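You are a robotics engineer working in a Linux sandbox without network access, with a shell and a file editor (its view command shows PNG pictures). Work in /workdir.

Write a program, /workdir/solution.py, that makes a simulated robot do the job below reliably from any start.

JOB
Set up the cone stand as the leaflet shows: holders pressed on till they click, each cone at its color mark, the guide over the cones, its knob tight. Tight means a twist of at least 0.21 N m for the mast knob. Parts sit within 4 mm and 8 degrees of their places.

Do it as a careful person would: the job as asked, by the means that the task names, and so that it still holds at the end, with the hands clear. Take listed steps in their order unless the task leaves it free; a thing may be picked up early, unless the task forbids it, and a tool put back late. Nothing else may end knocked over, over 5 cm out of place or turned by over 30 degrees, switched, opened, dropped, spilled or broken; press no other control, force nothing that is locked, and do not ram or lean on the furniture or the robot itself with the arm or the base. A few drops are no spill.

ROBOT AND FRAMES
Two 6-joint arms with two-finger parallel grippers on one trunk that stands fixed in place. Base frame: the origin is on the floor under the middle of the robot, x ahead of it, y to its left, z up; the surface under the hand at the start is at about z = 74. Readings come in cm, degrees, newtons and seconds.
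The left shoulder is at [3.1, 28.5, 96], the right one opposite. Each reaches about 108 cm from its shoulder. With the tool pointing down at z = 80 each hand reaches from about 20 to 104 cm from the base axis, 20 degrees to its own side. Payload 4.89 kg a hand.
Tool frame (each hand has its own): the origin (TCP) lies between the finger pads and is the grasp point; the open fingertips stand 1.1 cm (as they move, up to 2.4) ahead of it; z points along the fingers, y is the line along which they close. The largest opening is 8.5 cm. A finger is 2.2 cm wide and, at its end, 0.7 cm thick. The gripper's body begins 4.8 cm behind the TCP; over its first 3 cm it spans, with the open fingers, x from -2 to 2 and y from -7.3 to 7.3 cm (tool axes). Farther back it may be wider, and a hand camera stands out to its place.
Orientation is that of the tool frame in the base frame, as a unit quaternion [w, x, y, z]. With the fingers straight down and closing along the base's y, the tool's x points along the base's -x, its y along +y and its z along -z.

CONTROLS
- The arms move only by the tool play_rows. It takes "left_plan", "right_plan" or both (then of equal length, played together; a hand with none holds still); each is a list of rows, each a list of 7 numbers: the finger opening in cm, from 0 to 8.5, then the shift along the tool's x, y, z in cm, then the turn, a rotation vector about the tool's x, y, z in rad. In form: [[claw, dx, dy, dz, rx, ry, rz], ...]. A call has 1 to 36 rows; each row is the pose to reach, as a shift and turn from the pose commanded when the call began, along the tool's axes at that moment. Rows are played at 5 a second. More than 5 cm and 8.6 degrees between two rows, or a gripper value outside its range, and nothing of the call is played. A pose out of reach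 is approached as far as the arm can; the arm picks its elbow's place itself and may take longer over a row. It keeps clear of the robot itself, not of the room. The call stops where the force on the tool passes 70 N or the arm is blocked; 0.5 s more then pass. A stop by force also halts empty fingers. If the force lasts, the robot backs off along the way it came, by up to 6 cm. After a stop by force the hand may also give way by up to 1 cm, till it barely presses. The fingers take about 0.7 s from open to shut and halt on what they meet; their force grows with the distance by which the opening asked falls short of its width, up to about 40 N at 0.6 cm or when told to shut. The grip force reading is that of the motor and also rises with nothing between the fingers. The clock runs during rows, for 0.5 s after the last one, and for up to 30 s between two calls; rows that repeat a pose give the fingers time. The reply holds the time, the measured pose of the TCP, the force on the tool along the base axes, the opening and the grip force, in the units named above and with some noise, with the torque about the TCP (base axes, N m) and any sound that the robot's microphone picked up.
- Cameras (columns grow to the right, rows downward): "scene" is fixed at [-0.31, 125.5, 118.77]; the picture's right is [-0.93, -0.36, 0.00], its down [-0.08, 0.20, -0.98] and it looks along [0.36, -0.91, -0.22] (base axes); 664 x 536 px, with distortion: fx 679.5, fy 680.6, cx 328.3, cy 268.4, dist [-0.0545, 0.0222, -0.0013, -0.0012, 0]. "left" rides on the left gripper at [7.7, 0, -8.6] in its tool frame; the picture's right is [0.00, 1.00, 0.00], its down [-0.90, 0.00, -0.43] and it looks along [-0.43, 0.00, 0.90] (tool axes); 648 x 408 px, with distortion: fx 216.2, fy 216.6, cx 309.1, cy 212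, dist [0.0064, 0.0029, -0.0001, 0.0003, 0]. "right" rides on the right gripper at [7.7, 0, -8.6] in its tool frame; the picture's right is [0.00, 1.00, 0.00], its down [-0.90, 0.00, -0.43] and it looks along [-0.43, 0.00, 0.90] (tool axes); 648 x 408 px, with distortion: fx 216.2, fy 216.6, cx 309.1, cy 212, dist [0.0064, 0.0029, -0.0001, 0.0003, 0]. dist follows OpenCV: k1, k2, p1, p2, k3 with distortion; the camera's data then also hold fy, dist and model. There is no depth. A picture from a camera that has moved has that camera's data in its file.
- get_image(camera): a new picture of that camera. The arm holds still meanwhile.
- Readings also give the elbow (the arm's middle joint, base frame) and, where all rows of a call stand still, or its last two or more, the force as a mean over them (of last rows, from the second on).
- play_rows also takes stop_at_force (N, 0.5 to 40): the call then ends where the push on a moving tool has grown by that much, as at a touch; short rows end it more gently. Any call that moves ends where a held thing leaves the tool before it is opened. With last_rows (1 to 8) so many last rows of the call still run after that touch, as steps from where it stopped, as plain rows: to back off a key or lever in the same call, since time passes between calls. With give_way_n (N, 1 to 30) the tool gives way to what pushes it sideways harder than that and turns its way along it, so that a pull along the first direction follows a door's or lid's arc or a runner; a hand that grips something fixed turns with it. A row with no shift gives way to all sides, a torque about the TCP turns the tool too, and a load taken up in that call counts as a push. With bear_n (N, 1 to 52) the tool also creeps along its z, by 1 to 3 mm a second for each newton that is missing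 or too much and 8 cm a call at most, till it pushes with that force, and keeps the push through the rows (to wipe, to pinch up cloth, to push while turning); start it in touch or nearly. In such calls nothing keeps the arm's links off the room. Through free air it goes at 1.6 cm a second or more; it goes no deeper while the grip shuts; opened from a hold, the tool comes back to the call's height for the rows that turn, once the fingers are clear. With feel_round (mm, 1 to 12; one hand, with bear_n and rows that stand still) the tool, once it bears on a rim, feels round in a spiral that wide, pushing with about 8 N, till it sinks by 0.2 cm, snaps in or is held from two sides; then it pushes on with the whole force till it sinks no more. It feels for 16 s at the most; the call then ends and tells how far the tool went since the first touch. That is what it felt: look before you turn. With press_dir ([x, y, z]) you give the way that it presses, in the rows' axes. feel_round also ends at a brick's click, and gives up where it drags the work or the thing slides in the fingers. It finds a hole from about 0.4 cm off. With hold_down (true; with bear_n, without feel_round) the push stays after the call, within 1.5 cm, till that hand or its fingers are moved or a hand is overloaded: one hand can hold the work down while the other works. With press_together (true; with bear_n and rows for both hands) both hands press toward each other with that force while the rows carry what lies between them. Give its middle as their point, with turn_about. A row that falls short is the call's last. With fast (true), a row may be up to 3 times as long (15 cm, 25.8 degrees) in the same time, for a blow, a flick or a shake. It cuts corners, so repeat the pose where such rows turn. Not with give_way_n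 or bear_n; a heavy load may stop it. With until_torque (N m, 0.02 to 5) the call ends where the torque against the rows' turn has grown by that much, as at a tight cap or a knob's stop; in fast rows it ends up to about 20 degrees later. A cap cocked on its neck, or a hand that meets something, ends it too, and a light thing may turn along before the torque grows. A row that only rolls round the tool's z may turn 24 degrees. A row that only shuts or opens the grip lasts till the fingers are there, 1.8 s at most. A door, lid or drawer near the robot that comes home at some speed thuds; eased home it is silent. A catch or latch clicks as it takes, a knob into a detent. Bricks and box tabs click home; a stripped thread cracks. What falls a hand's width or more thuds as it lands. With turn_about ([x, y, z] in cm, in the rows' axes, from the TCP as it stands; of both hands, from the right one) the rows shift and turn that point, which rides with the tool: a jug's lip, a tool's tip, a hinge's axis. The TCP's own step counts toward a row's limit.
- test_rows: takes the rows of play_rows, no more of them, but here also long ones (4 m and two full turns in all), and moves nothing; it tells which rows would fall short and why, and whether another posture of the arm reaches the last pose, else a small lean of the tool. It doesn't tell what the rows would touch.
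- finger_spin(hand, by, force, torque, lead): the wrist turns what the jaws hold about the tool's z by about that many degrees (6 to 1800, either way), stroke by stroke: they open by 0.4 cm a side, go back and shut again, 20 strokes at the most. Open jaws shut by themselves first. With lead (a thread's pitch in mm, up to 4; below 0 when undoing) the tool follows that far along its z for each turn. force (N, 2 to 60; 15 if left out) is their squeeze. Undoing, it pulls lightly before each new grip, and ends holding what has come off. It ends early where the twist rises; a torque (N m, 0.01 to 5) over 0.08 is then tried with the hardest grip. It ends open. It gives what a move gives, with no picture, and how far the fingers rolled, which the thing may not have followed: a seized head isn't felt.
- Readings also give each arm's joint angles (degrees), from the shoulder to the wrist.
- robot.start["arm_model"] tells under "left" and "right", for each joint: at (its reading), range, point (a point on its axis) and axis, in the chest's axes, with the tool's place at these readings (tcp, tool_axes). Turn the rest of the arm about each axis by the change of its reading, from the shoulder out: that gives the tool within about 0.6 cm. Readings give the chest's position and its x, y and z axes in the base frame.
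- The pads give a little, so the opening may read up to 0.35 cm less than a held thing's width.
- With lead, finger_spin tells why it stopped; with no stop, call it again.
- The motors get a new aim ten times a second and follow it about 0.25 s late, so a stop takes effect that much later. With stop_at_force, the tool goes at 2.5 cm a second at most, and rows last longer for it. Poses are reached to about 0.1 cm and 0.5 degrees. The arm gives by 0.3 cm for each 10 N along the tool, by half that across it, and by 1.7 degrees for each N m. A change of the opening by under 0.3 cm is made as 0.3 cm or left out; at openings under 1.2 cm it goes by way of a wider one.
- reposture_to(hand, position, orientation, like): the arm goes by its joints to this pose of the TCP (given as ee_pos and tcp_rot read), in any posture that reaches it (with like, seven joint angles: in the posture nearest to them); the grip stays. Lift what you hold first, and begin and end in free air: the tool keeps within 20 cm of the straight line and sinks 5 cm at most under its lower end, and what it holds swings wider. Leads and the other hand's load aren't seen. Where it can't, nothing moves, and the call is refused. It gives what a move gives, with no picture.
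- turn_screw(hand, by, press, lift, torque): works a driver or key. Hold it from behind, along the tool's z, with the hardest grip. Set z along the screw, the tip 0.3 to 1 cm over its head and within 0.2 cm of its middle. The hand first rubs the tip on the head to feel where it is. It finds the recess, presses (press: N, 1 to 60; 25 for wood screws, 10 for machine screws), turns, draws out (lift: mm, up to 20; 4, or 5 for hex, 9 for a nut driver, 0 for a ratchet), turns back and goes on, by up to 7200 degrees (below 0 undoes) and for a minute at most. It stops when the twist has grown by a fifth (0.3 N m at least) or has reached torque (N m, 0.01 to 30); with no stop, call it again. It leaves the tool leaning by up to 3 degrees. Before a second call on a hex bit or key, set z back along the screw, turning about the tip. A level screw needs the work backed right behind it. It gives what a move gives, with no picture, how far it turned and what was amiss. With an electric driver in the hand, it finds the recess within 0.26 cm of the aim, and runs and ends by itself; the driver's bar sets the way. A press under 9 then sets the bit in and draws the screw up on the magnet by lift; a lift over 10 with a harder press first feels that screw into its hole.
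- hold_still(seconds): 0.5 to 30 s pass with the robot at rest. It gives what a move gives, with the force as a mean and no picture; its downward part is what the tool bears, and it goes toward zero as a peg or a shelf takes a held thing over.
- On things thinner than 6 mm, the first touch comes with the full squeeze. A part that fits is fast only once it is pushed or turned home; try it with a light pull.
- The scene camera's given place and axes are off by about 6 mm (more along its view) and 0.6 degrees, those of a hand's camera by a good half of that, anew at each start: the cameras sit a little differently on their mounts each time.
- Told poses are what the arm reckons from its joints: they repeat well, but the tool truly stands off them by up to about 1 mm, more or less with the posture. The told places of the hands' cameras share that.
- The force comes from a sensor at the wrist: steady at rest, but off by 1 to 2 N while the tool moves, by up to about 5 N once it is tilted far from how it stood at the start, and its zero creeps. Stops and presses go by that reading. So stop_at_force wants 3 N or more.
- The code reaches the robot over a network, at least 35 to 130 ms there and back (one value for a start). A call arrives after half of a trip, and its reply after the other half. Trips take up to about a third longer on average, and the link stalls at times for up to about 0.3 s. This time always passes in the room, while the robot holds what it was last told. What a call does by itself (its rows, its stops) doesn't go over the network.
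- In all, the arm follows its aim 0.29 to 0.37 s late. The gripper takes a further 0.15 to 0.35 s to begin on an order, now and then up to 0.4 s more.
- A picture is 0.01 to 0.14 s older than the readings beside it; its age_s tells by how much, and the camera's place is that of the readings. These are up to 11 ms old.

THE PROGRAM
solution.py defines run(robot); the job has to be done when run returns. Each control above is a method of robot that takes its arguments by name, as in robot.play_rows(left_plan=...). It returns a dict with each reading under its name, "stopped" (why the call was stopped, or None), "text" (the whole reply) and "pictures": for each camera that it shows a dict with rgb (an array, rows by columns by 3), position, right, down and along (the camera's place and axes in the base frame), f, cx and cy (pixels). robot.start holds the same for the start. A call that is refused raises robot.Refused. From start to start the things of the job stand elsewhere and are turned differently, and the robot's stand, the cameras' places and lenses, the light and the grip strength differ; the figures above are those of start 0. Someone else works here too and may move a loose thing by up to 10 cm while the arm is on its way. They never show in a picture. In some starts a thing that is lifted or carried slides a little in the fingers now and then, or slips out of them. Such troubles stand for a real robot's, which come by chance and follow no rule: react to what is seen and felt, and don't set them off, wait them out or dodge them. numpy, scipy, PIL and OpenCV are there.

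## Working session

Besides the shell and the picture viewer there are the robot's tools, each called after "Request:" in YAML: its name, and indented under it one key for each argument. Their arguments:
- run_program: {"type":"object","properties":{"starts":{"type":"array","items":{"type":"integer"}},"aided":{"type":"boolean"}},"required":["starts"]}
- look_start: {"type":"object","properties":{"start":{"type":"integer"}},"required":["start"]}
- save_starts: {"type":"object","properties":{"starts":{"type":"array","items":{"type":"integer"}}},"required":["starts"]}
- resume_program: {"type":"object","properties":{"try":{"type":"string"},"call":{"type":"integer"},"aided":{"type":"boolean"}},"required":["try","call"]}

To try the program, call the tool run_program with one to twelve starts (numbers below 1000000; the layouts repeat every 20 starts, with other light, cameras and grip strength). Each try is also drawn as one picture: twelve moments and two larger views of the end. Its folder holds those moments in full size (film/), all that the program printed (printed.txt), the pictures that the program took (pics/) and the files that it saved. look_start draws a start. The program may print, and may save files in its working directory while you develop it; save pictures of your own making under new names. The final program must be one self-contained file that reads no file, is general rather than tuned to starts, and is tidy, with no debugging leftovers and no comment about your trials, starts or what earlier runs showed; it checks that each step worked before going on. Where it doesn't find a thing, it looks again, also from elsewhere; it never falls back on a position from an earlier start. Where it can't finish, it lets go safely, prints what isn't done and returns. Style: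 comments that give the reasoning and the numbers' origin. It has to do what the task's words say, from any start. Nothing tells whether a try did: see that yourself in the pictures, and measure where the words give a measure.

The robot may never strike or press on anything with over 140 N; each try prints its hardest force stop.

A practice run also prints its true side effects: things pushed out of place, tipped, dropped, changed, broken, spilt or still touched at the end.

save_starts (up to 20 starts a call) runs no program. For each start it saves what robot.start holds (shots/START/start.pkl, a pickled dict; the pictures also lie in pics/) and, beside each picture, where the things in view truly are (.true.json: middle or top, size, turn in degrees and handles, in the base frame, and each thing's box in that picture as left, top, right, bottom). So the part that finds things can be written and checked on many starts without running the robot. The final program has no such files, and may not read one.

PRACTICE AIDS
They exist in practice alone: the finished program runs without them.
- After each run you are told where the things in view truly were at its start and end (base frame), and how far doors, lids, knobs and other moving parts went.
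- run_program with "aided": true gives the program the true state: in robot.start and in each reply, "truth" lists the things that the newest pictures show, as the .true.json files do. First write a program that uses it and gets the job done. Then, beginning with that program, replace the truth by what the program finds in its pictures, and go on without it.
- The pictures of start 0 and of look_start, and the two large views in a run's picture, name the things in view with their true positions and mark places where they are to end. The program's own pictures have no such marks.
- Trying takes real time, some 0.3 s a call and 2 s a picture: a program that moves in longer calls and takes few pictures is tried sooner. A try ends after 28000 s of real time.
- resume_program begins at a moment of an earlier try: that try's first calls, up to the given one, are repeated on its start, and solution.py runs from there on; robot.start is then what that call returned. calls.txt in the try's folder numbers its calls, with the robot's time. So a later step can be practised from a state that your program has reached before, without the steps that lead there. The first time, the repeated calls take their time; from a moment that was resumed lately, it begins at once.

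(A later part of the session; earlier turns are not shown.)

```bash
cd /workdir/dev && cat p4_hand.py
```

```text
# ---------------------------------------------------------------- the hands

DOWN = np.diag([-1.0, 1.0, -1.0])   # fingers straight down, the camera on the robot's side


class Trouble(Exception):
    """A step didn't work out; the text says what was seen or felt."""


class Impasse(Exception):
    """Trouble that another try wouldn't mend."""


def tool_axes(yaw=0.0, lean=0.0):
    """Fingers down, their tips leaning away from the camera by lean, all turned about the vertical by yaw."""
    return turn(Z, yaw) @ turn(Y, -lean) @ DOWN


def heading(tool):
    return Pose(R=tool.R @ DOWN).yaw


def roll_and_rest(a, b):
    """The turn from tool pose a to b: about the vertical (by way of heading 0, not through the wrist's stop), and the rest."""
    roll = heading(b) - heading(a)
    return roll, rotvec(a.R.T @ turn(Z, -roll) @ b.R)


def between(a, b, t):
    roll, rest = roll_and_rest(a, b)
    return Pose(a.p + t * (b.p - a.p), turn(Z, t * roll) @ a.R @ Rotation.from_rotvec(t * rest).as_matrix())


def line(a, b, step):
    """Tool poses from a (left out) to b, within the 8.6 degrees that a row may turn."""
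    roll, rest = roll_and_rest(a, b)
    n = int(np.ceil(max(np.linalg.norm(b.p - a.p) / step, (abs(roll) + np.degrees(np.linalg.norm(rest))) / 8, 1)))
    return [between(a, b, k / n) for k in range(1, n + 1)]


def hand_balls(opening):
    """Balls (x, y, z, radius in the tool frame) that enclose the fingers, the body, the camera and the wrist."""
    tip, w = fingertip(opening), opening / 2
    balls = [(0, 0, -8, 4.2), (0, 0, -12, 4.5), (0, 0, -17, 5.0), (0, 0, -24.2, 6.5),
             (8.2, 0, -9.7, 3.2), (4.5, 0, -12, 2.5), (-4.5, 0, -12, 2.0)]
    for s in (1, -1):
        balls += [(x, s * (w + y), tip, 0.05) for x in (-1.1, 0, 1.1) for y in (0, 0.7)]
        balls += [(x, s * (w + 0.4), tip - z, 0.7) for x in (-0.6, 0.6) for z in (0.9, 1.8)]
        balls += [(0, s * (w + 0.7), tip - 3, 1.4), (0, s * (w + 1.3), tip - 5, 2.0), (0, s * (w + 1.0), -6, 2.3)]
    return np.array(balls, float)


FOREARM_RADII = (6, 7.5, 6, 6, 6)   # of the balls about Hand.forearm


class Hand:
    """One arm with its gripper and camera. Poses are in a frame that both hands agree on."""

    def __init__(self, robot, side):
        self.robot, self.side = robot, side
        self.outward = 1 if side == "left" else -1
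        self.shoulder = np.add(robot.start["chest position"], robot.start["arm_model"][side]["point"][0])
        self.mount = Pose()          # the error of the camera's mount
        self.bias = np.zeros(3)      # what this arm reads more than the common frame
        self.opening = 8.5           # as asked; width is as measured
        self.gripped = 0.0           # the width at the last grip
        self.clicked = False         # whether a click was heard since this was last cleared
        self.read(robot.start)
        self.picture = robot.start["pictures"][side]              # the latest
        self.eye = self.pose.inv() @ camera_pose(self.picture)    # the camera in the tool frame

    def read(self, reply):
        w, x, y, z = reply[self.side + "_tcp_rot"]
        self.pose = Pose(reply[self.side + "_ee_pos"] - self.bias, Rotation.from_quat([x, y, z, w]).as_matrix())
        self.width = reply[self.side + "_width"]
        self.force, self.torque = np.array(reply[self.side + "_force"]), np.array(reply[self.side + "_ft_torque"])
        self.stopped = reply["stopped"]
        self.clicked |= "snap" in reply["text"] or "click" in reply["text"]

    def wrist(self, tool):
        """The middle of the joint that ends the forearm, and the share of the arm's length that it takes.

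        From arm_model: the last two axes meet 24.2 behind the TCP, 13.4 inward of the arm's plane and
        10 from that joint; upper arm and forearm are 81.7 together.
        """
        w = tool.p - 24.2 * tool.up - self.shoulder
        bearing = np.arctan2(w[1], w[0]) + self.outward * np.arcsin(min(13.4 / flat(w), 1))
        across = np.array([-np.sin(bearing), np.cos(bearing), 0])
        link = unit(np.cross(across, tool.up))
        joint = w + 10 * link - (w @ across) * across
        rolled_too_far = max(angle(link, tool.R[:, 0]), abs(heading(tool) - np.degrees(bearing))) > 160   # stops: 175
        return self.shoulder + joint, np.inf if rolled_too_far else np.linalg.norm(joint) / 81.7

    def forearm(self, tool):
        """Points from the wrist up the forearm (39.2 long), with the elbow raised on the upper arm (42.5)."""
        joint = self.wrist(tool)[0]
        span = joint - self.shoulder
        length = min(np.linalg.norm(span), 81.6)
        bend = np.degrees(np.arccos((length ** 2 + 39.2 ** 2 - 42.5 ** 2) / (2 * length * 39.2)))
        return [(tool.p - 24.2 * tool.up + joint) / 2, *(joint - np.outer((0, 9, 17, 25), turn(np.cross(Z, span), bend) @ unit(span)))]

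    def reaches(self, *tools, stretch=0.975):
        """By default the elbow must stay bent by 25 degrees; straighter, the arm no longer moves finely."""
        return all(self.wrist(tool)[1] < stretch for tool in tools)

    def play(self, tools, **options):
        """Goes through the tool poses, till the end or a stop."""
        per_call = 36 if abs(heading(tools[-1]) - heading(self.pose)) < 150 else 18   # rotation vectors end at 180
        for first in range(0, len(tools), per_call):
            steps = [self.pose.inv() @ tool for tool in tools[first:first + per_call]]
            rows = [[float(v) for v in (self.opening, *step.p, *rotvec(step.R))] for step in steps]
            self.read(self.robot.play_rows(**{self.side + "_plan": rows}, **options))
            if self.stopped:
                return

    def move(self, goal, step=3.5):
        """A straight move through what should be free air."""
        self.play(line(self.pose, goal, step) + [goal])
        if self.stopped or np.linalg.norm(self.pose.p - goal.p) > 1:
            raise Trouble(self.stopped.split(";")[0] if self.stopped else f"the {self.side} hand fell short")

    def feel(self, shift, force):
        """Moves by shift or till the push has grown by force."""
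        self.play(line(self.pose, self.pose.shifted(shift), 0.4), stop_at_force=force)

    def press(self, direction, force, seconds):
        self.play([self.pose] * int(5 * seconds), bear_n=force, press_dir=[float(v) for v in direction @ self.pose.R])

    def relax(self, free):
        """Gives way till the force is that of free air, so that the hand doesn't spring when it lets go."""
        for _ in range(5):
            load = self.force - free
            if np.linalg.norm(load) < 2.5:
                return
            along = load @ self.pose.up * self.pose.up   # the arm gives 0.03 cm/N along the tool, half of that across
            self.play(line(self.pose, self.pose.shifted(0.02 * (load + along)), 1))

    def jaws(self, opening):
        self.opening = opening
        self.play([self.pose] * 2)

    def holds(self):
        return self.opening == 0 and abs(self.width - self.gripped) < 0.7

    def wait(self, seconds):
        self.read(self.robot.hold_still(seconds=seconds))

    def view_from(self, tool):
        return View(self.picture, tool @ self.eye, self.mount, (gripper_shape(self.width), tool))

    def look(self):
        """The camera's axes are told more finely than the tool's, the tool's place more truly than the camera's."""
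        self.picture = self.robot.get_image(camera=self.side)["pictures"][self.side]
        self.pose = Pose(self.pose.p, camera_pose(self.picture).R @ self.eye.R.T)
        return self.view_from(self.pose)
```

```bash
cd /workdir/dev && cat p5_scene.py
```

```text
# ---------------------------------------------------------------- what is where

@dataclass(eq=False)
class Kind:
    name: str
    shape: Shape
    top: float             # its height
    period: int = 0        # the turn after which it looks and fits the same; 0 for round parts
    rest: float = 0.0      # how far over the board it is laid out
    blocks: Shape = None   # the wooden blocks that it is laid out in or on
    lying: float = 90.0    # its tilt when it lies on its side
    spines: tuple = ()     # long straight edges, by their ends
    bore: tuple = ()       # where only a hole tells top from foot: its height, and a radius within and one outside it
    tips: float = 0.0      # how far over its foot the fingertips go
    width: float = 0.0     # its width between the fingers there
    spare: tuple = ()      # (pose, width) of other places to grip it, once it has fallen
    clear: float = 0.0     # how far over its seat it is free of what it goes on
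    mouth: float = 0.0     # how far over its seat it stops if it misses
    push: float = 0.0      # N that bring it home
    aloft: Shape = None    # its shape in the air, where that differs

    @cached_property
    def turns(self):
        return [Pose(R=turn(Z, a)) for a in range(0, 360, self.period or 15)]

    @cached_property
    def holds(self):
        """(cost, tool in the part's frame, width) for each way in which the open hand fits round it."""
        # The pads meet the part's axis 1.1 behind their tips, whose lowest corner stays at self.tips.
        places = [(0, Pose(Z * (self.tips + 1.1 * np.abs(tool_axes(0, lean)[2]).sum())), self.width, lean) for lean in range(-100, 101, 10)]
        places += [(1, at, width, lean) for at, width in self.spare for lean in range(-180, 180, 15 if at.tilt < 45 else 360)]
        holds = []
        for cost, at, width, lean in places:
            for yaw in (0, 180) if self.period == 360 or at.tilt > 45 else (0,):   # else one of its like turns does that
                tool, balls = at @ Pose(R=tool_axes(yaw, lean)) @ Pose(Z * (1.1 - fingertip(width))), hand_balls(width + 2)
                if not cost or (self.shape.gap(tool @ balls[:, :3]) > balls[:, 3]).all():
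                    holds.append((cost, tool, width))
        return holds

    def resting(self, tilt, bearing, height=0.0):
        """A pose in which it rests that high over the origin, its top tilted towards the bearing."""
        R = turn(Z, bearing) @ turn(Y, tilt)
        return Pose(-R[:, 2] * (1, 1, 0) * self.top / 2 + Z * (height - (self.shape.hull @ R[2]).min()), R)


BASE = Kind("base", base_shape(), PIN_TOP, 360)
# A holder slides down its pin with up to 14 N and clicks at about 25 N; the other fits are loose.
HOLDER = Kind("holder", holder_shape(), HOLDER_TOP, lying=105, tips=1.3, width=3.2, spare=[(Pose(0.4 * Z), 4.8), (Pose(2.25 * Z, turn(X, 90)), HOLDER_TOP)],
              clear=6.0, mouth=6.0, push=28, aloft=holder_shape(aloft=True))
CONE = Kind("cone", cone_shape(), CONE_TOP, lying=95, tips=7.7, width=4.25, spare=[(Pose(5.5 * Z), 4.95)],
            clear=5.6, mouth=5.5, push=8)
UPRIGHT_BLOCK = block_shape(0, 2.4, square(3.4))
GUIDE_BLOCKS = block_shape(-GUIDE_REST, 0, rectangle(-1.6, 1.6, -2, 2), rectangle(-7.6, -5.2, 7.1, 8.1), rectangle(-7.6, -5.2, -8.1, -7.1))
MAST = Kind("mast", mast_shape(), MAST_TOP, 90, 0, UPRIGHT_BLOCK, spines=[[(0.89, 0.89, z) for z in (0, MAST_TOP)]], bore=(MAST_TOP, 0.25, 0.75), tips=10.7, width=1.8,
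            spare=[(Pose(z * Z), 1.8) for z in (2, 4.5, 7, 9.5)], clear=3.0, mouth=3.0, push=20)
ROD = Kind("rod", rod_shape(), ROD_TOP, 90, 0, UPRIGHT_BLOCK, lying=86.5, spines=[[(0.59, 0.59, z) for z in (0, ROD_SHOULDER)]], tips=12.45, width=1.2,
           spare=[(Pose(z * Z), 1.2) for z in (2, 4.5, 7, 9.5)], clear=3.0, mouth=3.0, push=20)
GUIDE = Kind("guide", guide_shape(), HUB_TOP, 360, GUIDE_REST, GUIDE_BLOCKS, lying=-90,
             spines=[[(x - SOCKET_X, y, z) for y in (-12.8, 12.8)] for x in (-0.8, 0.8) for z in (0, BAR_TOP)], tips=0.3, width=2.8,
             spare=[(Pose(1.1 * Z), 2.8)] + [(Pose((-SOCKET_X, y, 0.6), turn(Z, 90)), 1.6) for y in (-7.5, -3, 3, 7.5)],
             clear=3.4, mouth=2.1, push=8)
KNOB = Kind("knob", knob_shape(), KNOB_TOP, bore=(0, 0.08, 0.65), tips=0.35, width=2.95,
            spare=[(Pose(0.8 * Z), 2.95), (Pose(0.9 * Z, turn(X, 90)), KNOB_TOP)], clear=1.2, mouth=1.2)
KIT = {BASE: 1, GUIDE: 1, CONE: 4, MAST: 1, ROD: 1, HOLDER: 4, KNOB: 1}   # large before small: they hide things
BOARD, LEAFLET = board_shape(), leaflet_shape()
# Agreement: right fits mostly reach 0.6 to 0.9, wrong ones stay under 0.55 and bare board under 0.3.
SURE, GOOD, FAIR, FAINT = 0.7, 0.6, 0.45, 0.33


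class Part:
    """A part of the kit. It rides with its carrier: the hand that holds it, or the part that it is set on."""

    def __init__(self, kind):
        self.kind, self.carrier, self.local = kind, None, Pose()
        self.lost = True     # it has to be looked for
        self.colour = None
        self.trust = 0.0     # the evidence so far that its top is where its pose says
        self.home = None     # where it was last picked up
        self.seat = None     # once it is mounted: its place on its carrier, without the play

    @property
    def pose(self):
        return self.carrier.pose @ self.local if self.carrier else self.local

    @property
    def middle(self):
        return self.pose @ (0, 0, self.kind.top / 2)

    @property
    def squared(self):
        """The pose to grip it by: a fallen square bar that lies on an edge is rolled onto a face by the pads."""
        pose = self.pose
        roll = wrap(np.degrees(np.arctan2(pose.R[2, 1], pose.R[2, 0])), 90)
        return pose @ Pose(R=turn(Z, roll)) if self.kind.period == 90 and 45 < pose.tilt < 135 else pose

    def put(self, pose, carrier=None):
        self.carrier, self.local, self.lost = carrier, carrier.pose.inv() @ pose if carrier else pose, False

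    def lose(self):
        self.put(self.pose)
        self.lost = True

    def stack(self):
        """Itself and the parts that it rests on."""
        return [self] + (self.carrier.stack() if isinstance(self.carrier, Part) else [])


def find_board(views):
    """The board's pose from its green mat, or None: first by the green area, then by the mat's edges."""
    grid = np.stack(np.meshgrid(np.arange(15.0, 110), np.arange(-85.0, 86), [74 + BOARD_THICK], indexing="ij"), -1)[:, :, 0]
    votes = np.zeros(grid.shape[:2], np.float32)
    for view in views:
        green, light = (view.rgb[..., 1] + 3) / (view.rgb[..., 0] + 3), view.rgb.sum(2)
        green /= np.median(green[light >= np.percentile(light, 80)])   # the pale table tells the colour cast
        seen = view.shows(grid.reshape(-1, 3)).reshape(votes.shape)
        votes += seen * np.where(view.sample(view.project(grid), green) > 1.25, 1, -0.5)
    share = cv2.blur(votes, tuple(int(2 * half) - 1 for half in BOARD_HALF[::-1]), borderType=cv2.BORDER_CONSTANT)
    middle = grid[np.unravel_index(share.argmax(), share.shape)]
    ways = [Pose(R=turn(Z, a)) for a in np.arange(-12, 12.1, 1.5)]
    pose = fit(BOARD, Belief(next(search(BOARD, ways, middle, (2, 2), views)), (1, 1, 0.05, 0.05, 0.05, 1)), views)
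    return pose if share.max() > 0.2 and agreement(BOARD, pose, views) > 0.2 else None


def resting_ways(kind, doubt):
    """Poses in which a part may rest: as laid out (doubt 0), or in ever rarer ways (1 and 2)."""
    if kind.period == 360:   # flat things: askew, or slid off their blocks
        return [[kind.resting(0, a, kind.rest) for a in (-3, 0, 3)],
                [kind.resting(0, a, z) for a in range(-45, 46, 3) for z in {0, kind.rest}], []][doubt]
    if kind.period:          # off their feet, these are found by their long edges
        return [Pose(R=turn(Z, a)) for a in range(0, kind.period, 30)]
    step = 9 if kind.top > 10 else 15   # so that its ends are never more than half a cm off
    propped = [*np.arange(kind.lying - step, 4, -step), *np.arange(kind.lying + step, 176, step)]
    tilts = [[0], [kind.lying, 180], propped][doubt]
    return [kind.resting(tilt, a) for tilt in tilts for a in (range(0, 360, step) if tilt % 180 else [0])]


def colour_at(points, views, screens, unseen=None):
    """The typical logarithms of red, green and blue at the points; the median leaves out glare and print."""
    seen = np.vstack([view.sample(view.project(points)[None])[0][view.shows(points, screens)] for view in views])
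    return np.log(np.median(seen, 0) + 5) if len(seen) else unseen


def best(scored):
    return max(scored, key=lambda item: item[0], default=(0, None))


def gap(points, things):
    """How far each point lies outside all the (shape, pose) things."""
    return np.min([shape.gap(pose.inv() @ points) for shape, pose in things] + [np.full(len(points), 99)], 0)


class Scene:
    """The board, the parts and what must not be touched."""

    def __init__(self, board):
        self.board = board
        self.parts = [Part(kind) for kind, count in KIT.items() for _ in range(count)]
        self.blocks = {}   # (shape, pose) by kind
        self.mirages = []  # (kind, place) where a closer look didn't bear out what had been seen
        table = block_shape(-80, -BOARD_THICK, square(200))
        basket = block_shape(0, 13, rectangle(18, 60, 26, 80))   # the corner of the table with the basket of cloth
        # Till the leaflet is found, all the room in which it may lean back behind the board counts as taken.
        wall = block_shape(0, 30, rectangle(0, 30, -32, 32)), board @ Pose((17, 0, -BOARD_THICK), turn(Y, 27))
        self.room = [(BOARD, board), (table, board), (basket, board), wall]

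    def all(self, kind):
        return [part for part in self.parts if part.kind is kind]

    def one(self, kind):
        return self.all(kind)[0]

    def loose(self, kind):
        return [part for part in self.all(kind) if not part.carrier]

    def known(self, but=None):
        """The parts whose places are known, but for one and what rides on it."""
        return [part for part in self.parts if not any(under.lost or under is but for under in part.stack())]

    def screens(self, but=None):
        """(shape, pose) of all on the board that may hide or hinder something."""
        return [(part.kind.shape, part.pose) for part in self.known(but)] + list(self.blocks.values())

    def ceiling(self):
        """The TCP's height that clears the tallest loose part, and the stand if that is lost, wherever they are."""
        tops = [part.pose.p[2] + part.kind.top for part in self.parts if part.seat and part not in self.known()]
        return max(tops + [self.board.p[2] + ROD_TOP]) + 4.5

    def clearance(self, hand, tools, opening, part=None, grip=None):
        """The least gaps to the room and to all but part, of the hand at these poses, with part at grip if given."""
        balls = hand_balls(opening)
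        if grip:
            balls = np.vstack([balls, np.pad(grip @ part.kind.shape.hull, ((0, 0), (0, 1)))])
        points = np.vstack([np.vstack([tool @ balls[:, :3], hand.forearm(tool)]) for tool in tools])
        radii = np.tile(np.append(balls[:, 3], FOREARM_RADII), len(tools))
        return tuple((gap(points, things) - radii).min() for things in (self.room, self.screens(part)))

    def solids(self, kind, but=None):
        """All that a part of that kind can rest on; the mast and the rod go into their blocks."""
        own = self.blocks.get(kind) if kind in (MAST, ROD) else None
        return [thing for thing in self.room + self.screens(but) if thing is not own]

    def ground(self, points, kind, but=None):
        """The height of what lies under the points, looking down from below the mounted guide."""
        starts, rays = np.c_[points[:, :2], np.full(len(points), self.board.p[2] + 20)], np.tile(-30 * Z, (len(points), 1))
        shares = [shape.entry(pose.inv() @ starts, rays @ pose.R) for shape, pose in self.solids(kind, but)]
        return starts[:, 2] - 30 * np.min(shares, 0) + 0.015

    def settler(self, kind, middle, half, propped):
        """A function that lowers a part onto what lies round the middle; for use with search."""
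        cell, corner = 0.25, middle[:2] - half - 12
        cells = np.moveaxis(np.mgrid[:2 * (half[0] + 12) / cell, :2 * (half[1] + 12) / cell], 0, -1)
        heights = self.ground(corner + cell * cells.reshape(-1, 2), kind).reshape(cells.shape[:2])
        heights = minimum_filter(heights, 3)   # so that a part which lies against another isn't lifted onto it

        def index(xy):
            return np.round(xy[..., :2] / cell).astype(int) @ (heights.shape[1], 1)

        def settle(way, places):
            centre, axis = way @ (0, 0, kind.top / 2), np.cross(Z, way.up)
            rocked = [(way @ kind.shape.hull - centre) @ turn(axis, a).T + centre for a in ((0, -8, 8) if propped else (0,))]
            lower = (points[points[:, 2] < centre[2] + 1] for points in rocked)
            z = [(heights.take(index(places - (*corner, 0))[..., None] + index(points), mode="clip") - points[:, 2]).max(-1)
                 for points in lower]
            return np.where(z[0] <= np.min(z, 0), z[0], np.nan)   # it is propped only where rocking won't lower it
        return settle

    def could_rest(self, kind, pose, but=None):
        """Whether a part would touch something there, and share room with nothing."""
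        others = self.solids(kind, but)
        touches = gap(pose @ kind.shape.hull, others).min() < 0.6 + kind.rest
        points = pose @ np.vstack([kind.shape.hull, np.outer((0.25, 0.5, 0.75), Z * kind.top)])
        hollow = HOLDER.shape if kind is CONE else None   # a cone may have dropped over a holder
        return touches and gap(points, [thing for thing in others if thing[0] is not hollow]).min() > -0.5

    def find_leaflet(self, views):
        """Knowing its true place frees the strip of table behind the board, where a fallen part may lie."""
        ways = [Pose((0, 0, -BOARD_THICK), turn(Z, a) @ turn(Y, 27)) for a in range(-16, 17, 2)]
        guesses = search(LEAFLET, ways, self.board @ (24, 0, 0), (5, 14), views)
        guesses = (pose for pose in guesses if (self.board.inv() @ pose.p)[0] > BOARD_HALF[0] + 2)   # not the board's rim
        poses = [fit(LEAFLET, Belief(pose, (1, 1, 0.05, 0.05, 1, 2)), views) for pose in itertools.islice(guesses, 3)]
        score, pose = best([(agreement(LEAFLET, pose, views), pose) for pose in poses])
        print("   leaflet", round(score, 2), pose and (self.board.inv() @ pose.p, round(pose.yaw)))  # DEV
        if score > GOOD:
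            self.room[-1] = LEAFLET, pose

    def with_riders(self, part):
        """The part's kind, with all that rides on it joined to the shape."""
        stack = [other for other in self.parts if part in other.stack()]
        if len(stack) == 1:
            return part.kind
        shape = Shape()
        for other in stack:
            shape.join(other.kind.shape, part.pose.inv() @ other.pose)
        return replace(part.kind, shape=shape)

    def shows(self, part, views):
        """Whether the pictures would show enough of the part, if it is where it was."""
        screens = [(other.kind.shape, other.pose) for other in self.known() if other is not part]
        return sum(view.shows(view.edges(part.kind.shape, part.pose)[:, :3], screens).sum() for view in views) >= ENOUGH

    def refine(self, kind, guess, views, but=None):
        """(agreement, pose) of a loose part. One view tells only its place on the board; several tell a tilt too."""
        play = 0.5 if kind in (MAST, ROD) else 0.05   # these two stand loosely in their blocks
        screens, guesses, fits = self.screens(but), [guess], []
        if len(views) > 1:
            pose = fit(kind.shape, Belief(guess, (1, 1, 0.5, 10, 10, 10), pivot=Z * kind.top / 2), views, screens)
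            fits.append((agreement(kind.shape, pose, views, screens) - 0.06, pose))   # level, unless clearly not
            heights = self.ground(pose @ kind.shape.hull[kind.shape.hull[:, 2] < 0.01], kind, but)
            height = heights[np.abs(heights - pose.p[2]).argmin()]
            guesses = [Pose((*pose.p[:2], height), turn(Z, pose.yaw))] if pose.tilt < 40 and abs(height - pose.p[2]) < 2 else []
        for guess in guesses:
            pose = fit(kind.shape, Belief(guess, (1, 1, 0.02, play, play, 4)), views, screens)
            fits.append((agreement(kind.shape, pose, views, screens), pose))
        return best(fits)

    def verify(self, kind, guesses, views, count, but=None):
        """(agreement, pose) of those of the first few guesses that look like a part of that kind and could rest so."""
        guesses = (pose for pose in guesses if self.could_rest(kind, pose, but))
        found = [self.refine(kind, guess, views, but) for guess in itertools.islice(guesses, count)]
        return [(score - 0.2 * sum(kind is seen and flat(pose.p - place) < 1.5 for seen, place in self.mirages), pose)
                for score, pose in found if score > FAINT and self.could_rest(kind, pose, but)]

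    def guesses(self, kind, doubt, middle, half, views):
        """Poses within half of the middle in which a part may have come to rest, likeliest first."""
        def unexplained(points):
            near = (np.abs(points - middle)[:, :2] < np.add(half, 8)).all(1) & (points[:, 2] < self.ceiling())
            return near & (gap(points, self.room + self.screens()) > 0.35)

        if kind.spines and doubt and len(views) > 1:
            edges = itertools.islice(straight_edges(views, unexplained), *((0, 12) if doubt == 1 else (12, 40)))
            return search_along(kind.shape, kind.spines, edges, views, self.screens())
        ways = [Pose(R=self.board.R) @ way for way in resting_ways(kind, doubt)]
        settle = self.settler(kind, middle, half, doubt == 2) if kind.period < 360 else None
        return search(kind.shape, ways, np.append(middle[:2], self.board.p[2]), half, views, self.screens(), settle) if ways else ()

    def take_stock(self, kinds, regions, doubts=3, enough=SURE):
        """Looks for the lost parts of these kinds; a region is (middle, half, views). Tells whether all were found.

        A fit is accepted at once if it is sure, or agrees enough in the usual way of resting; else only
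        after the rarer ways have given no better one.
        """
        found = {kind: [] for kind in kinds}
        for doubt, kind in itertools.product(range(doubts + 1), kinds):
            lost = [part for part in self.all(kind) if part.lost]
            for region in regions if lost and doubt < doubts else ():
                whole, views = self.with_riders(lost[0]), region[2]
                poses = self.verify(whole, self.guesses(whole, doubt, *region), views, 2 * len(lost) + 3 + 4 * doubt)
                found[kind] += [(score, pose, views) for score, pose in poses]
            for score, pose, views in sorted(found[kind], key=lambda item: -item[0]):
                if lost and score > (FAIR if doubt == doubts else SURE if doubt else enough) and self.could_rest(kind, pose):
                    print("   stock", kind.name, doubt, round(score, 2), pose.p, round(pose.yaw), round(pose.tilt), np.round([item[0] for item in found[kind]], 2), views[-1].no)  # DEV
                    self.place(lost.pop(), pose, views)
        return not any(part.lost for part in self.parts if part.kind in kinds)

    def place(self, part, pose, views):
        part.put(pose)
        part.trust = 0.15 if pose.tilt < 5 else 0.01   # most parts stand as they were laid out
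        self.check_ends(part, views)
        if part.kind is CONE:
            flank = [turn(Z, a) @ (3.05 - 0.095 * z, 0, z) for a in range(0, 360, 20) for z in (4, 6, 8)]
            part.colour = colour_at(pose @ flank, views, self.screens(), part.colour)
        elif part.kind.blocks and part.kind not in self.blocks:
            self.blocks[part.kind] = part.kind.blocks, pose

    def track(self, part, views):
        """Measures a loose part at or near its last place; returns the agreement."""
        kind = self.with_riders(part)
        score, pose = self.refine(kind, part.pose, views, part)
        if score < GOOD:
            guesses = search(kind.shape, [Pose(R=part.pose.R)], part.pose.p, (1.5, 1.5), views, self.screens(part))
            score, pose = best([(score, pose)] + [(other - 0.05, at) for other, at in self.verify(kind, guesses, views, 2, part)])
        print("   track", part.kind.name, round(score, 2), pose.p, round(pose.yaw, 1), round(pose.tilt, 1), views[-1].no)  # DEV
        if score > FAINT:
            part.put(pose)
            if not self.check_ends(part, views):
                part.put(self.refine(kind, part.pose, views, part)[1])
        return score

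    def check_ends(self, part, views):
        """Turns the part's pose end for end if its hole shows at the other end; tells whether it was right."""
        if not part.kind.bore:
            return True
        height, *radii = part.kind.bore
        rings = np.array([turn(Z, a) @ X * radius for radius in radii for a in range(0, 360, 90)])
        for view, z in itertools.product(views, (0, part.kind.top)):
            points, normal = part.pose @ (rings + z * Z), part.pose.up * (1 if z else -1)
            ray = view.camera.p - points.mean(0)
            if unit(ray) @ normal > 0.35 and view.shows(points + 0.1 * normal, self.screens(part)).all():
                within, outside = np.log(view.sample(view.project(points)[None])[0].mean(1) + 5).reshape(2, -1)
                # The logarithm of the brightness is 0.4 to 2 lower in a hole, and within 0.1 on a plain end.
                hole = np.clip(np.median(outside - within) - 0.25, -0.25, 0.25)
                part.trust += (hole if z == height else -hole) * (20 * ray @ normal / (ray @ ray)) ** 2
                print("   ends", z == height, round(np.median(outside - within), 2), round(part.trust, 2), view.no)  # DEV
        right = part.trust >= 0
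        if not right:
            part.put(part.pose @ Pose(Z * part.kind.top, turn(Y, 180)))
            part.trust, part.seat = -part.trust, None
        return right

    def miss(self, part):
        """Notes that a loose part isn't where it seemed to be."""
        self.mirages.append((part.kind, part.pose.p))
        part.lose()
```

```bash
cd /workdir/dev && sed -n 1,330p p6_job.py
```

```text
# ---------------------------------------------------------------- moving the hands and the parts

def slant(tool):
    """The cost of a hand that doesn't point straight down; near level, or with one finger under the other, it won't do."""
    tilt = 180 - tool.tilt
    return tilt / 50 + (tilt / 70) ** 2 if tilt < 73 and abs(tool.R[2, 1]) < 0.75 else np.inf


class Workplace:
    """Both hands over the board: getting about, looking, picking up and setting down."""

    def __init__(self, robot):
        self.hands = [Hand(robot, "left"), Hand(robot, "right")]
        self.scene = None
        self.marks = None   # the colours of the base's four marks
        self.failed = []    # tool poses at which a grip didn't work out

    def held(self, hand):
        return next((part for part in self.scene.parts if part.carrier is hand), None)

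    def nearest_hand(self, point):
        return min(self.hands, key=lambda hand: flat(point - hand.shoulder))

    # ------------------------------------------------------------ getting about

    def park(self, hand):
        """Beside the board's near corner, out of the other hand's way."""
        goal = Pose((42, 45 * hand.outward, 108), DOWN)
        if np.linalg.norm(hand.pose.p - goal.p) > 2:
            self.travel(hand, goal, alone=False)

    def way_out(self, hand, tool, opening, part=None, grip=None):
        """The pose from which the hand can rise freely: the tool's own, unless the guide or a cone is over it."""
        def gap_along(tools):
            return min(self.scene.clearance(hand, tools, opening, part, grip))

        aside = [3 * Z + turn(Z, a) @ X * distance for distance in (5, 10) for a in range(0, 360, 45)]
        enough = min(gap_along([tool]), 0.5) - 0.1
        for out in (tool.shifted(shift) for shift in (0 * Z, -5 * tool.up, -10 * tool.up, -16 * tool.up, *aside)):
            above = out.shifted(Z * max(self.scene.board.p[2] + STAND_TOP + 3 - out.p[2], 0))
            if hand.reaches(out, stretch=0.995) and gap_along(line(tool, out, 1.5) + line(out, above, 2)) > enough:
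                return out
        return None

    def travel(self, hand, goal, alone=True):
        """Up, over and down, no higher than it takes to clear everything: what slips then hasn't far to fall."""
        for other in self.hands:
            if alone and other is not hand:
                self.park(other)
        part = self.held(hand)
        load = (hand.width, part, part.local) if part else (max(hand.width, hand.opening),)

        def over(pose, z):   # far out, the arm can't lift as high as near its shoulder
            raised = (pose.shifted(Z * rise) for rise in np.arange(z - pose.p[2], 0, -1.0))
            return next((tool for tool in raised if hand.reaches(tool, stretch=0.99)), pose)

        first = self.way_out(hand, hand.pose, *load) or hand.pose.shifted(-10 * hand.pose.up)
        last = self.way_out(hand, goal, *load)
        if not last:
            raise Trouble(f"no free way down for the {hand.side} hand")
        lowest = min(first.p[2], last.p[2])
        if flat(goal.p - hand.pose.p) > 3 and (not part or self.scene.one(BASE).lost):
            # An empty hand crosses above all, in case something has been moved into its way.
            lowest = self.scene.ceiling() + (part.kind.top if part else 0)
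        for z, pull in itertools.product(lowest + np.arange(0, 40.0), (0, 8, 16)):
            a, b = over(first, z), over(last, z)
            via = between(a, b, 0.5)
            stops = [a, via.shifted((-pull, 0, max(z - via.p[2], 0))), b] if pull else [a, b]
            tools = [a] + [tool for start, end in zip(stops, stops[1:]) for tool in line(start, end, 1.5)]
            if hand.reaches(*tools[1:], stretch=0.995) and min(self.scene.clearance(hand, tools, *load)) > 0.9:
                for stop in (first, *stops, last, goal):
                    if np.linalg.norm(stop.p - hand.pose.p) > 0.3 or stop is b:
                        hand.move(stop, 2.0 if part else 3.5)   # gently with a load
                return
        raise Trouble(f"no free way for the {hand.side} hand")

    def look_from(self, hand, place, yaw=0.0, lean=0.0):
        """A picture with the TCP at that place, or as near to it as the hand gets freely."""
        place = np.append(place[:2], max(place[2], self.scene.ceiling() - 1))
        for back, up in sorted(itertools.product(range(0, 30, 3), range(0, 24, 3)), key=sum):
            tool = Pose(place + back * unit((hand.shoulder - place) * (1, 1, 0)) + up * Z, tool_axes(yaw, lean))
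            if hand.reaches(tool) and min(self.scene.clearance(hand, [tool], 8.5)) > 2:
                self.travel(hand, tool)
                return hand.look()
        raise Trouble(f"no place for the {hand.side} hand to look from")

    def look_at(self, points, count):
        """Pictures that together tell most about where the points are: unhidden, from near and from all sides."""
        scene, middle = self.scene, points.mean(0)
        hand, options = self.nearest_hand(middle), []
        shifts = [0 * X] + [turn(Z, a) @ X * distance for distance in (9, 18) for a in range(0, 360, 45)]
        for shift, rise, yaw in itertools.product(shifts, (-1, 9), (0, 80, -80)):
            tool = Pose((*(middle + shift)[:2], scene.ceiling() + rise), tool_axes(yaw))
            if hand.reaches(tool) and min(scene.clearance(hand, [tool], 8.5)) > 2 and self.way_out(hand, tool, 8.5) is not None:
                view = hand.view_from(tool)
                rays = points - view.camera.p
                weight = view.shows(points, scene.screens() + scene.room) / np.sum(rays ** 2, 1)
                # A picture tells a point's place across its ray, the better the nearer it is.
                options.append((tool, weight[:, None, None] * (np.eye(3) - unit(rays)[:, None] * unit(rays)[..., None])))
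        if len(options) < count:
            return [self.look_from(hand, middle + 9 * y * Y) for y in (1, 0, -1)]
        known, tools = 2e-5 * np.eye(3), []
        for _ in range(count):
            tool, told = options.pop(np.argmax([np.cbrt(np.linalg.det(known + told)).sum() for _, told in options]))
            known, tools = known + told, tools + [tool]
        views = []
        for tool in sorted(tools, key=lambda tool: (round(heading(tool)), tool.p[1])):
            self.travel(hand, tool)
            views.append(hand.look())
        return views

    # ------------------------------------------------------------ finding the parts

    def survey(self):
        """Finds the board, calibrates both hand cameras on it and finds the parts."""
        for x, z in ((58, 110), (45, 115), (68, 115)):
            for hand in self.hands:
                hand.move(Pose((x, 24 * hand.outward, z), DOWN))
            board = find_board([hand.look() for hand in self.hands])
            if board:
                break
        else:
            raise Impasse("the board wasn't found")
        self.scene, regions, views = Scene(board), [], []
        for hand in self.hands:
            views.append(self.calibrate_camera(hand))
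            regions.append(self.look_over(hand, 0))
        self.scene.find_leaflet(views + [near for _, _, (near, _, _) in regions])
        if not self.scene.take_stock(KIT, regions, enough=GOOD):
            self.restock()

    def calibrate_camera(self, hand):
        """Finds the error of the camera's mount from the base and the guide, seen under rolls and tilts.

        Returns the first picture, which shows the middle of the board and what is behind it.
        """
        scene = self.scene
        parts = base, _ = scene.one(BASE), scene.one(GUIDE)
        before = None if base.lost else base.pose
        for attempt in range(4):
            for part in parts:
                part.lose()
            first = self.look_from(hand, scene.board @ (4, 5 * attempt * hand.outward, 28))
            if not scene.take_stock((BASE, GUIDE), [(scene.board.p, (20, 22), [first])], 2 if attempt else 1, GOOD):
                continue
            views = [self.look_from(hand, scene.board @ (x, 0, 19), yaw, lean)
                     for yaw, lean, x in ((0, -20, -1), (80, 0, -3), (0, 25, -6), (-80, 0, -3), (0, 0, -1))]
            things = [(part.kind.shape, Belief(part.pose, (1, 1, 0.3, 0.05, 0.05, 2))) for part in parts]
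            mount, poses = calibrate(views, things, hand.mount)
            scores = [agreement(part.kind.shape, pose, [view]) for part, pose in zip(parts, poses) for view in views]
            print("  ", hand.side, mount.p, np.degrees(rotvec(mount.R)), [p.p for p in poses], np.round(scores, 2))  # DEV
            if min(scores) > FAIR:   # else one of the two was moved between the pictures
                break
        else:
            raise Impasse("the base and the guide weren't both found")
        hand.mount = mount
        # The arms disagree by about 1 mm; the second one takes the first one's frame.
        if before and np.linalg.norm(poses[0].p - before.p) < 0.4:
            hand.bias = poses[0].p - before.p
            hand.pose = hand.pose.shifted(-hand.bias)
        for part, pose in zip(parts, poses):
            part.put(pose.shifted(-hand.bias))
        scene.board.p[2] = base.pose.p[2]
        scene.blocks[GUIDE] = GUIDE.blocks, parts[1].pose
        patch = np.array([(MARK_X + x, y, PLATE_TOP) for x in (-0.3, 0, 0.3) for y in (-1.5, -1.2, -0.9, 0.9, 1.2, 1.5)])
        self.marks = [colour_at(poses[0] @ (patch + y * Y), views, ()) for y in PIN_Y]
        first.camera = first.told.shifted(-hand.bias) @ mount
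        return first

    def look_over(self, hand, shift):
        """Three pictures of the hand's half of the board, as a region to search in."""
        board = self.scene.board
        views = [self.look_from(hand, board @ (x + shift, y * hand.outward, z))
                 for x, y, z in ((-3, 17, 25), (3, 29, 33), (-3, 40, 25))]
        return board @ (0, 24 * hand.outward, 0), (22 + abs(shift), 26 + abs(shift)), views

    def look_round(self, place):
        """Pictures of what lies round a place, as a region to search in."""
        points = place + np.array([(x, y, 0) for x in range(-12, 13, 3) for y in range(-12, 13, 3)])
        points[:, 2] = np.minimum(self.scene.ground(points, KNOB), self.scene.board.p[2] + PLATE_TOP) + 1
        return place, (16, 16), self.look_at(points, 4)

    def restock(self, place=None):
        """After a change: checks the loose parts round that place and looks for the lost ones, further and further."""
        scene = self.scene
        for shift in (0, 8, -8) if place is None else (None, 0, 8, -8):
            regions = [self.look_round(place)] if shift is None else [self.look_over(hand, shift) for hand in self.hands]
            for part in scene.known():
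                middle, half, views = min(regions, key=lambda region: flat(region[0] - part.middle))
                near = not part.carrier and (np.abs(part.middle - middle)[:2] < half).all()
                if near and scene.shows(part, views) and scene.track(part, views) < FAIR:
                    part.lose()
            if scene.take_stock(KIT, regions):
                return
        raise Impasse("not found: " + ", ".join(part.kind.name for part in scene.parts if part.lost))

    # ------------------------------------------------------------ choosing a grip

    def best_turn(self, hand, part, pose, tool_in_part, width, mounting=False, picking=False):
        """(cost, tool in the part's frame): the part's like turn that suits the hand best at that pose."""
        kind, scene, choice = part.kind, self.scene, (np.inf, None)
        rise, stretch = (kind.clear + 2, 0.975) if mounting else (4, 0.99)
        likes = [pose @ like @ tool_in_part for like in kind.turns]
        for cost, tool in sorted(((slant(tool) + abs(heading(tool)) / 200, tool) for tool in likes), key=lambda item: item[0]):
            if cost >= choice[0]:
                break
            if not hand.reaches(tool, stretch=stretch):
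                continue
            if picking:   # it may stay a little higher than the grip asks, to keep its fingertips off the ground
                lift = np.clip(0.12 - min(scene.clearance(hand, [tool], width + more)[0] for more in (0, 1.2)), 0, 0.9)
                cost += lift + 1.5 * sum(flat(tool.p - old.p) < 1.5 and tool.R[:, 1] @ old.R[:, 1] > 0.9 for old in self.failed)
                tool = tool.shifted(Z * lift)
            tools = [tool, tool.shifted(Z * rise / 2), tool.shifted(Z * rise), tool.shifted(-4 * tool.up)]
            if mounting and kind is KNOB:   # it has to be turned as well
                tools += [pose @ Pose(R=turn(Z, a)) @ pose.inv() @ tool for a in (-45, 45)]
            if hand.reaches(*tools, stretch=stretch):
                room, things = scene.clearance(hand, tools, width + 1.2, part)
                cost += max(1.2 - things, 0) + 3 * max(max(hand.wrist(tool)[1] for tool in tools) - 0.8, 0)
                free = cost < choice[0] and room > 0.05 and min(things, scene.clearance(hand, [tool], width, part)[1]) > 0.1
                if free and self.way_out(hand, tools[2], width + 1.2, part) and self.way_out(hand, tools[3], width + 1.2, part):
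                    choice = cost, pose.inv() @ tool
        return choice

    def plan(self, part, start, goal, mounting=False):
        """(cost, hand, tool in the part's frame, width) of the best grip that is free at both poses of the part."""
        def least(hold):
            return hold[0] + sum(min(slant(pose @ like @ hold[1]) for like in part.kind.turns) for pose in (start, goal))

        choice = (np.inf, None, None, None)
        for bound, (extra, tool, width) in sorted(((least(hold), hold) for hold in part.kind.holds), key=lambda item: item[0]):
            for hand in self.hands if bound < choice[0] else ():
                cost, grip = self.best_turn(hand, part, start, tool, width, picking=True)
                if cost < choice[0]:
                    cost += extra + 0.25 * (hand is not self.nearest_hand(start.p))
                    cost += self.best_turn(hand, part, goal, grip, width, mounting)[0]
                    choice = min(choice, (cost, hand, grip, width), key=lambda item: item[0])
        return choice

    def better_rest(self, part, seat, cost):
        """(plan, pose) to set a fallen part down on the way to its seat, or None.

        The mast and the rod are only laid elsewhere, if that is well under the cost of taking them there at once.
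        The others are stood up; where no grip allows that, they are first laid where one does.
        """
        scene, kind = self.scene, part.kind
        others = scene.screens(part)
        spots = scene.board @ [(x, y, 0) for x in range(-6, 7, 3) for y in range(-33, 34, 3)]
        merit = np.minimum(gap(spots + 0.5 * Z, others), 12) - flat(spots - part.middle) / 10 - np.abs(spots[:, 0] - 58) / 10
        chosen = []
        for spot in spots[np.argsort(-merit)]:   # roomy, near and in easy reach
            if len(chosen) < 3 and all(flat(spot - other) > 8 for other in chosen):
                chosen.append(spot)
        upright = [] if kind in (MAST, ROD) else [kind.resting(0, a) for a in ((0, 80, -80) if kind is GUIDE else (0,))]
        lying = [kind.resting(kind.lying, a) for a in range(0, 360, 45)]
        for ways, spot in itertools.product((upright, lying), chosen):
            options = []
            for pose in (way.shifted(spot) for way in ways):
                plan = self.plan(part, part.squared, pose.shifted(0.25 * Z)) if gap(pose @ kind.shape.hull, others).min() > 1 else [np.inf]
                if plan[0] < np.inf:
                    goals = [way.shifted(spot + 0.25 * Z) for way in upright] if ways is lying else []
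                    then = min([self.plan(part, pose, goal)[0] + 3 for goal in goals] or [self.plan(part, pose, seat, True)[0]])
                    options += [(-plan[0] - 2 * then, plan, pose)] if then < cost - 1.5 else []
            if options:
                return best(options)[1:]
        return None

    # ------------------------------------------------------------ picking up and setting down

    def confirm(self, part):
        """Looks whether a loose part is still in its place, as someone may have moved it; returns the pictures."""
        if part.pose.tilt > 5:
            views = self.look_at(part.middle + 1.1 * (part.pose @ part.kind.shape.hull - part.middle), 3)
        else:
            hand = self.nearest_hand(part.middle)
            views = [self.look_from(hand, part.pose @ (0, 0, part.kind.top + 11) + 7 * hand.outward * Y)]
        if self.scene.track(part, views) < FAIR:
            self.scene.miss(part)
            raise Trouble("it isn't where it was")
        return views

    def pick(self, part, views, hand, tool, width):
        """Grips a loose part with the tool at that pose in its frame, looking again on the way."""
        scene, kind = self.scene, part.kind
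        planned = part.squared @ tool
        print("   pick", kind.name, hand.side, "heading", round(heading(planned)), "lean", round(angle(tool.up, -Z)), "tool tilt", round(angle(planned.up, -Z)))  # DEV
        room, things = scene.clearance(hand, [planned, planned.shifted(-2 * planned.up)], width + 2, part)
        hand.opening = width + (2.0 if room > 0.05 and things > 0.3 else 1.2)
        self.travel(hand, planned.shifted(-max(kind.top - kind.tips + 1.5, 4) * planned.up))
        for final in (False, True):
            views = [hand.look()] + ([] if final else views)
            if scene.track(part, views) < FAINT and (not final or scene.shows(part, views)):
                scene.miss(part)
                raise Trouble("it was gone when the hand got there")
            tool = max((like @ tool for like in kind.turns), key=lambda tool: np.sum((part.squared @ tool).R * planned.R))
            grasp = part.squared @ tool
            if flat(grasp.p - planned.p) > 1.2 or angle(grasp.up, planned.up) > 8:
                raise Trouble("it lies otherwise than it seemed from afar")
            if not final:
                hand.move(grasp.shifted(grasp.up * ((hand.pose.p - grasp.p) @ grasp.up)))
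                self.failed.append(grasp)
                hand.feel(grasp.p - hand.pose.p, 8)
                if np.linalg.norm(grasp.p - hand.pose.p) > 0.5:
                    raise Trouble("the fingers met something on their way round it")
        if flat(grasp.p - hand.pose.p) > 0.12:
            hand.move(Pose((*grasp.p[:2], hand.pose.p[2]), grasp.R))
        hand.jaws(0)
        if abs(hand.width - width) > 0.45:
            raise Trouble(f"the fingers shut to {hand.width} cm, not to {width}")
        self.failed.pop()
        hand.gripped, part.home = hand.width, part.pose
        hand.look()  # DEV
        # The pads centre the part and turn it square to themselves.
        pad, square_on = tool @ (0, 0, fingertip(width) - 1.1), hand.pose.inv() @ part.squared
        R = swing(square_on.R @ tool.R[:, 1], Y) @ square_on.R
        part.put(hand.pose @ Pose((square_on @ pad) * (1, 0, 1) - R @ pad, R), hand)

    def check_grip(self, hand, part, view):
        """Measures the held part anew. It can slide along the pads and swing between them.

        One picture tells distance poorly, so a slide is believed only where it agrees clearly better.
        """
        if not hand.holds():
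            raise Trouble("it has left the fingers")
        shape, pad, fits = part.kind.aloft or part.kind.shape, part.local.inv() @ (0, 0, fingertip(hand.width) - 1.1), []
        for handicap, sigma, reaches in ((0, (0.02, 0.02, 0.02, 0.4, 0.1, 1), (3, 2, 1.5)),
                                         (0.1, (0.2, 0.02, 0.5, 0.4, 4, 1), (16, 12, 10, 8, 6, 4, 3, 2, 1.5, 1.5))):
            pose = fit(shape, Belief(part.pose, sigma, hand.pose.R, pad), [view], reaches=reaches)
            fits.append((agreement(shape, pose, [view]) - handicap, pose))
            seen = hand.pose.inv() @ pose  # DEV
            print("   grip", part.kind.name, handicap, round(fits[-1][0] + handicap, 2), "pad", seen @ pad - part.local @ pad, "foot", seen.p - part.local.p, "rot", np.degrees(rotvec(seen.R @ part.local.R.T)), "w", hand.width, view.no)  # DEV
```

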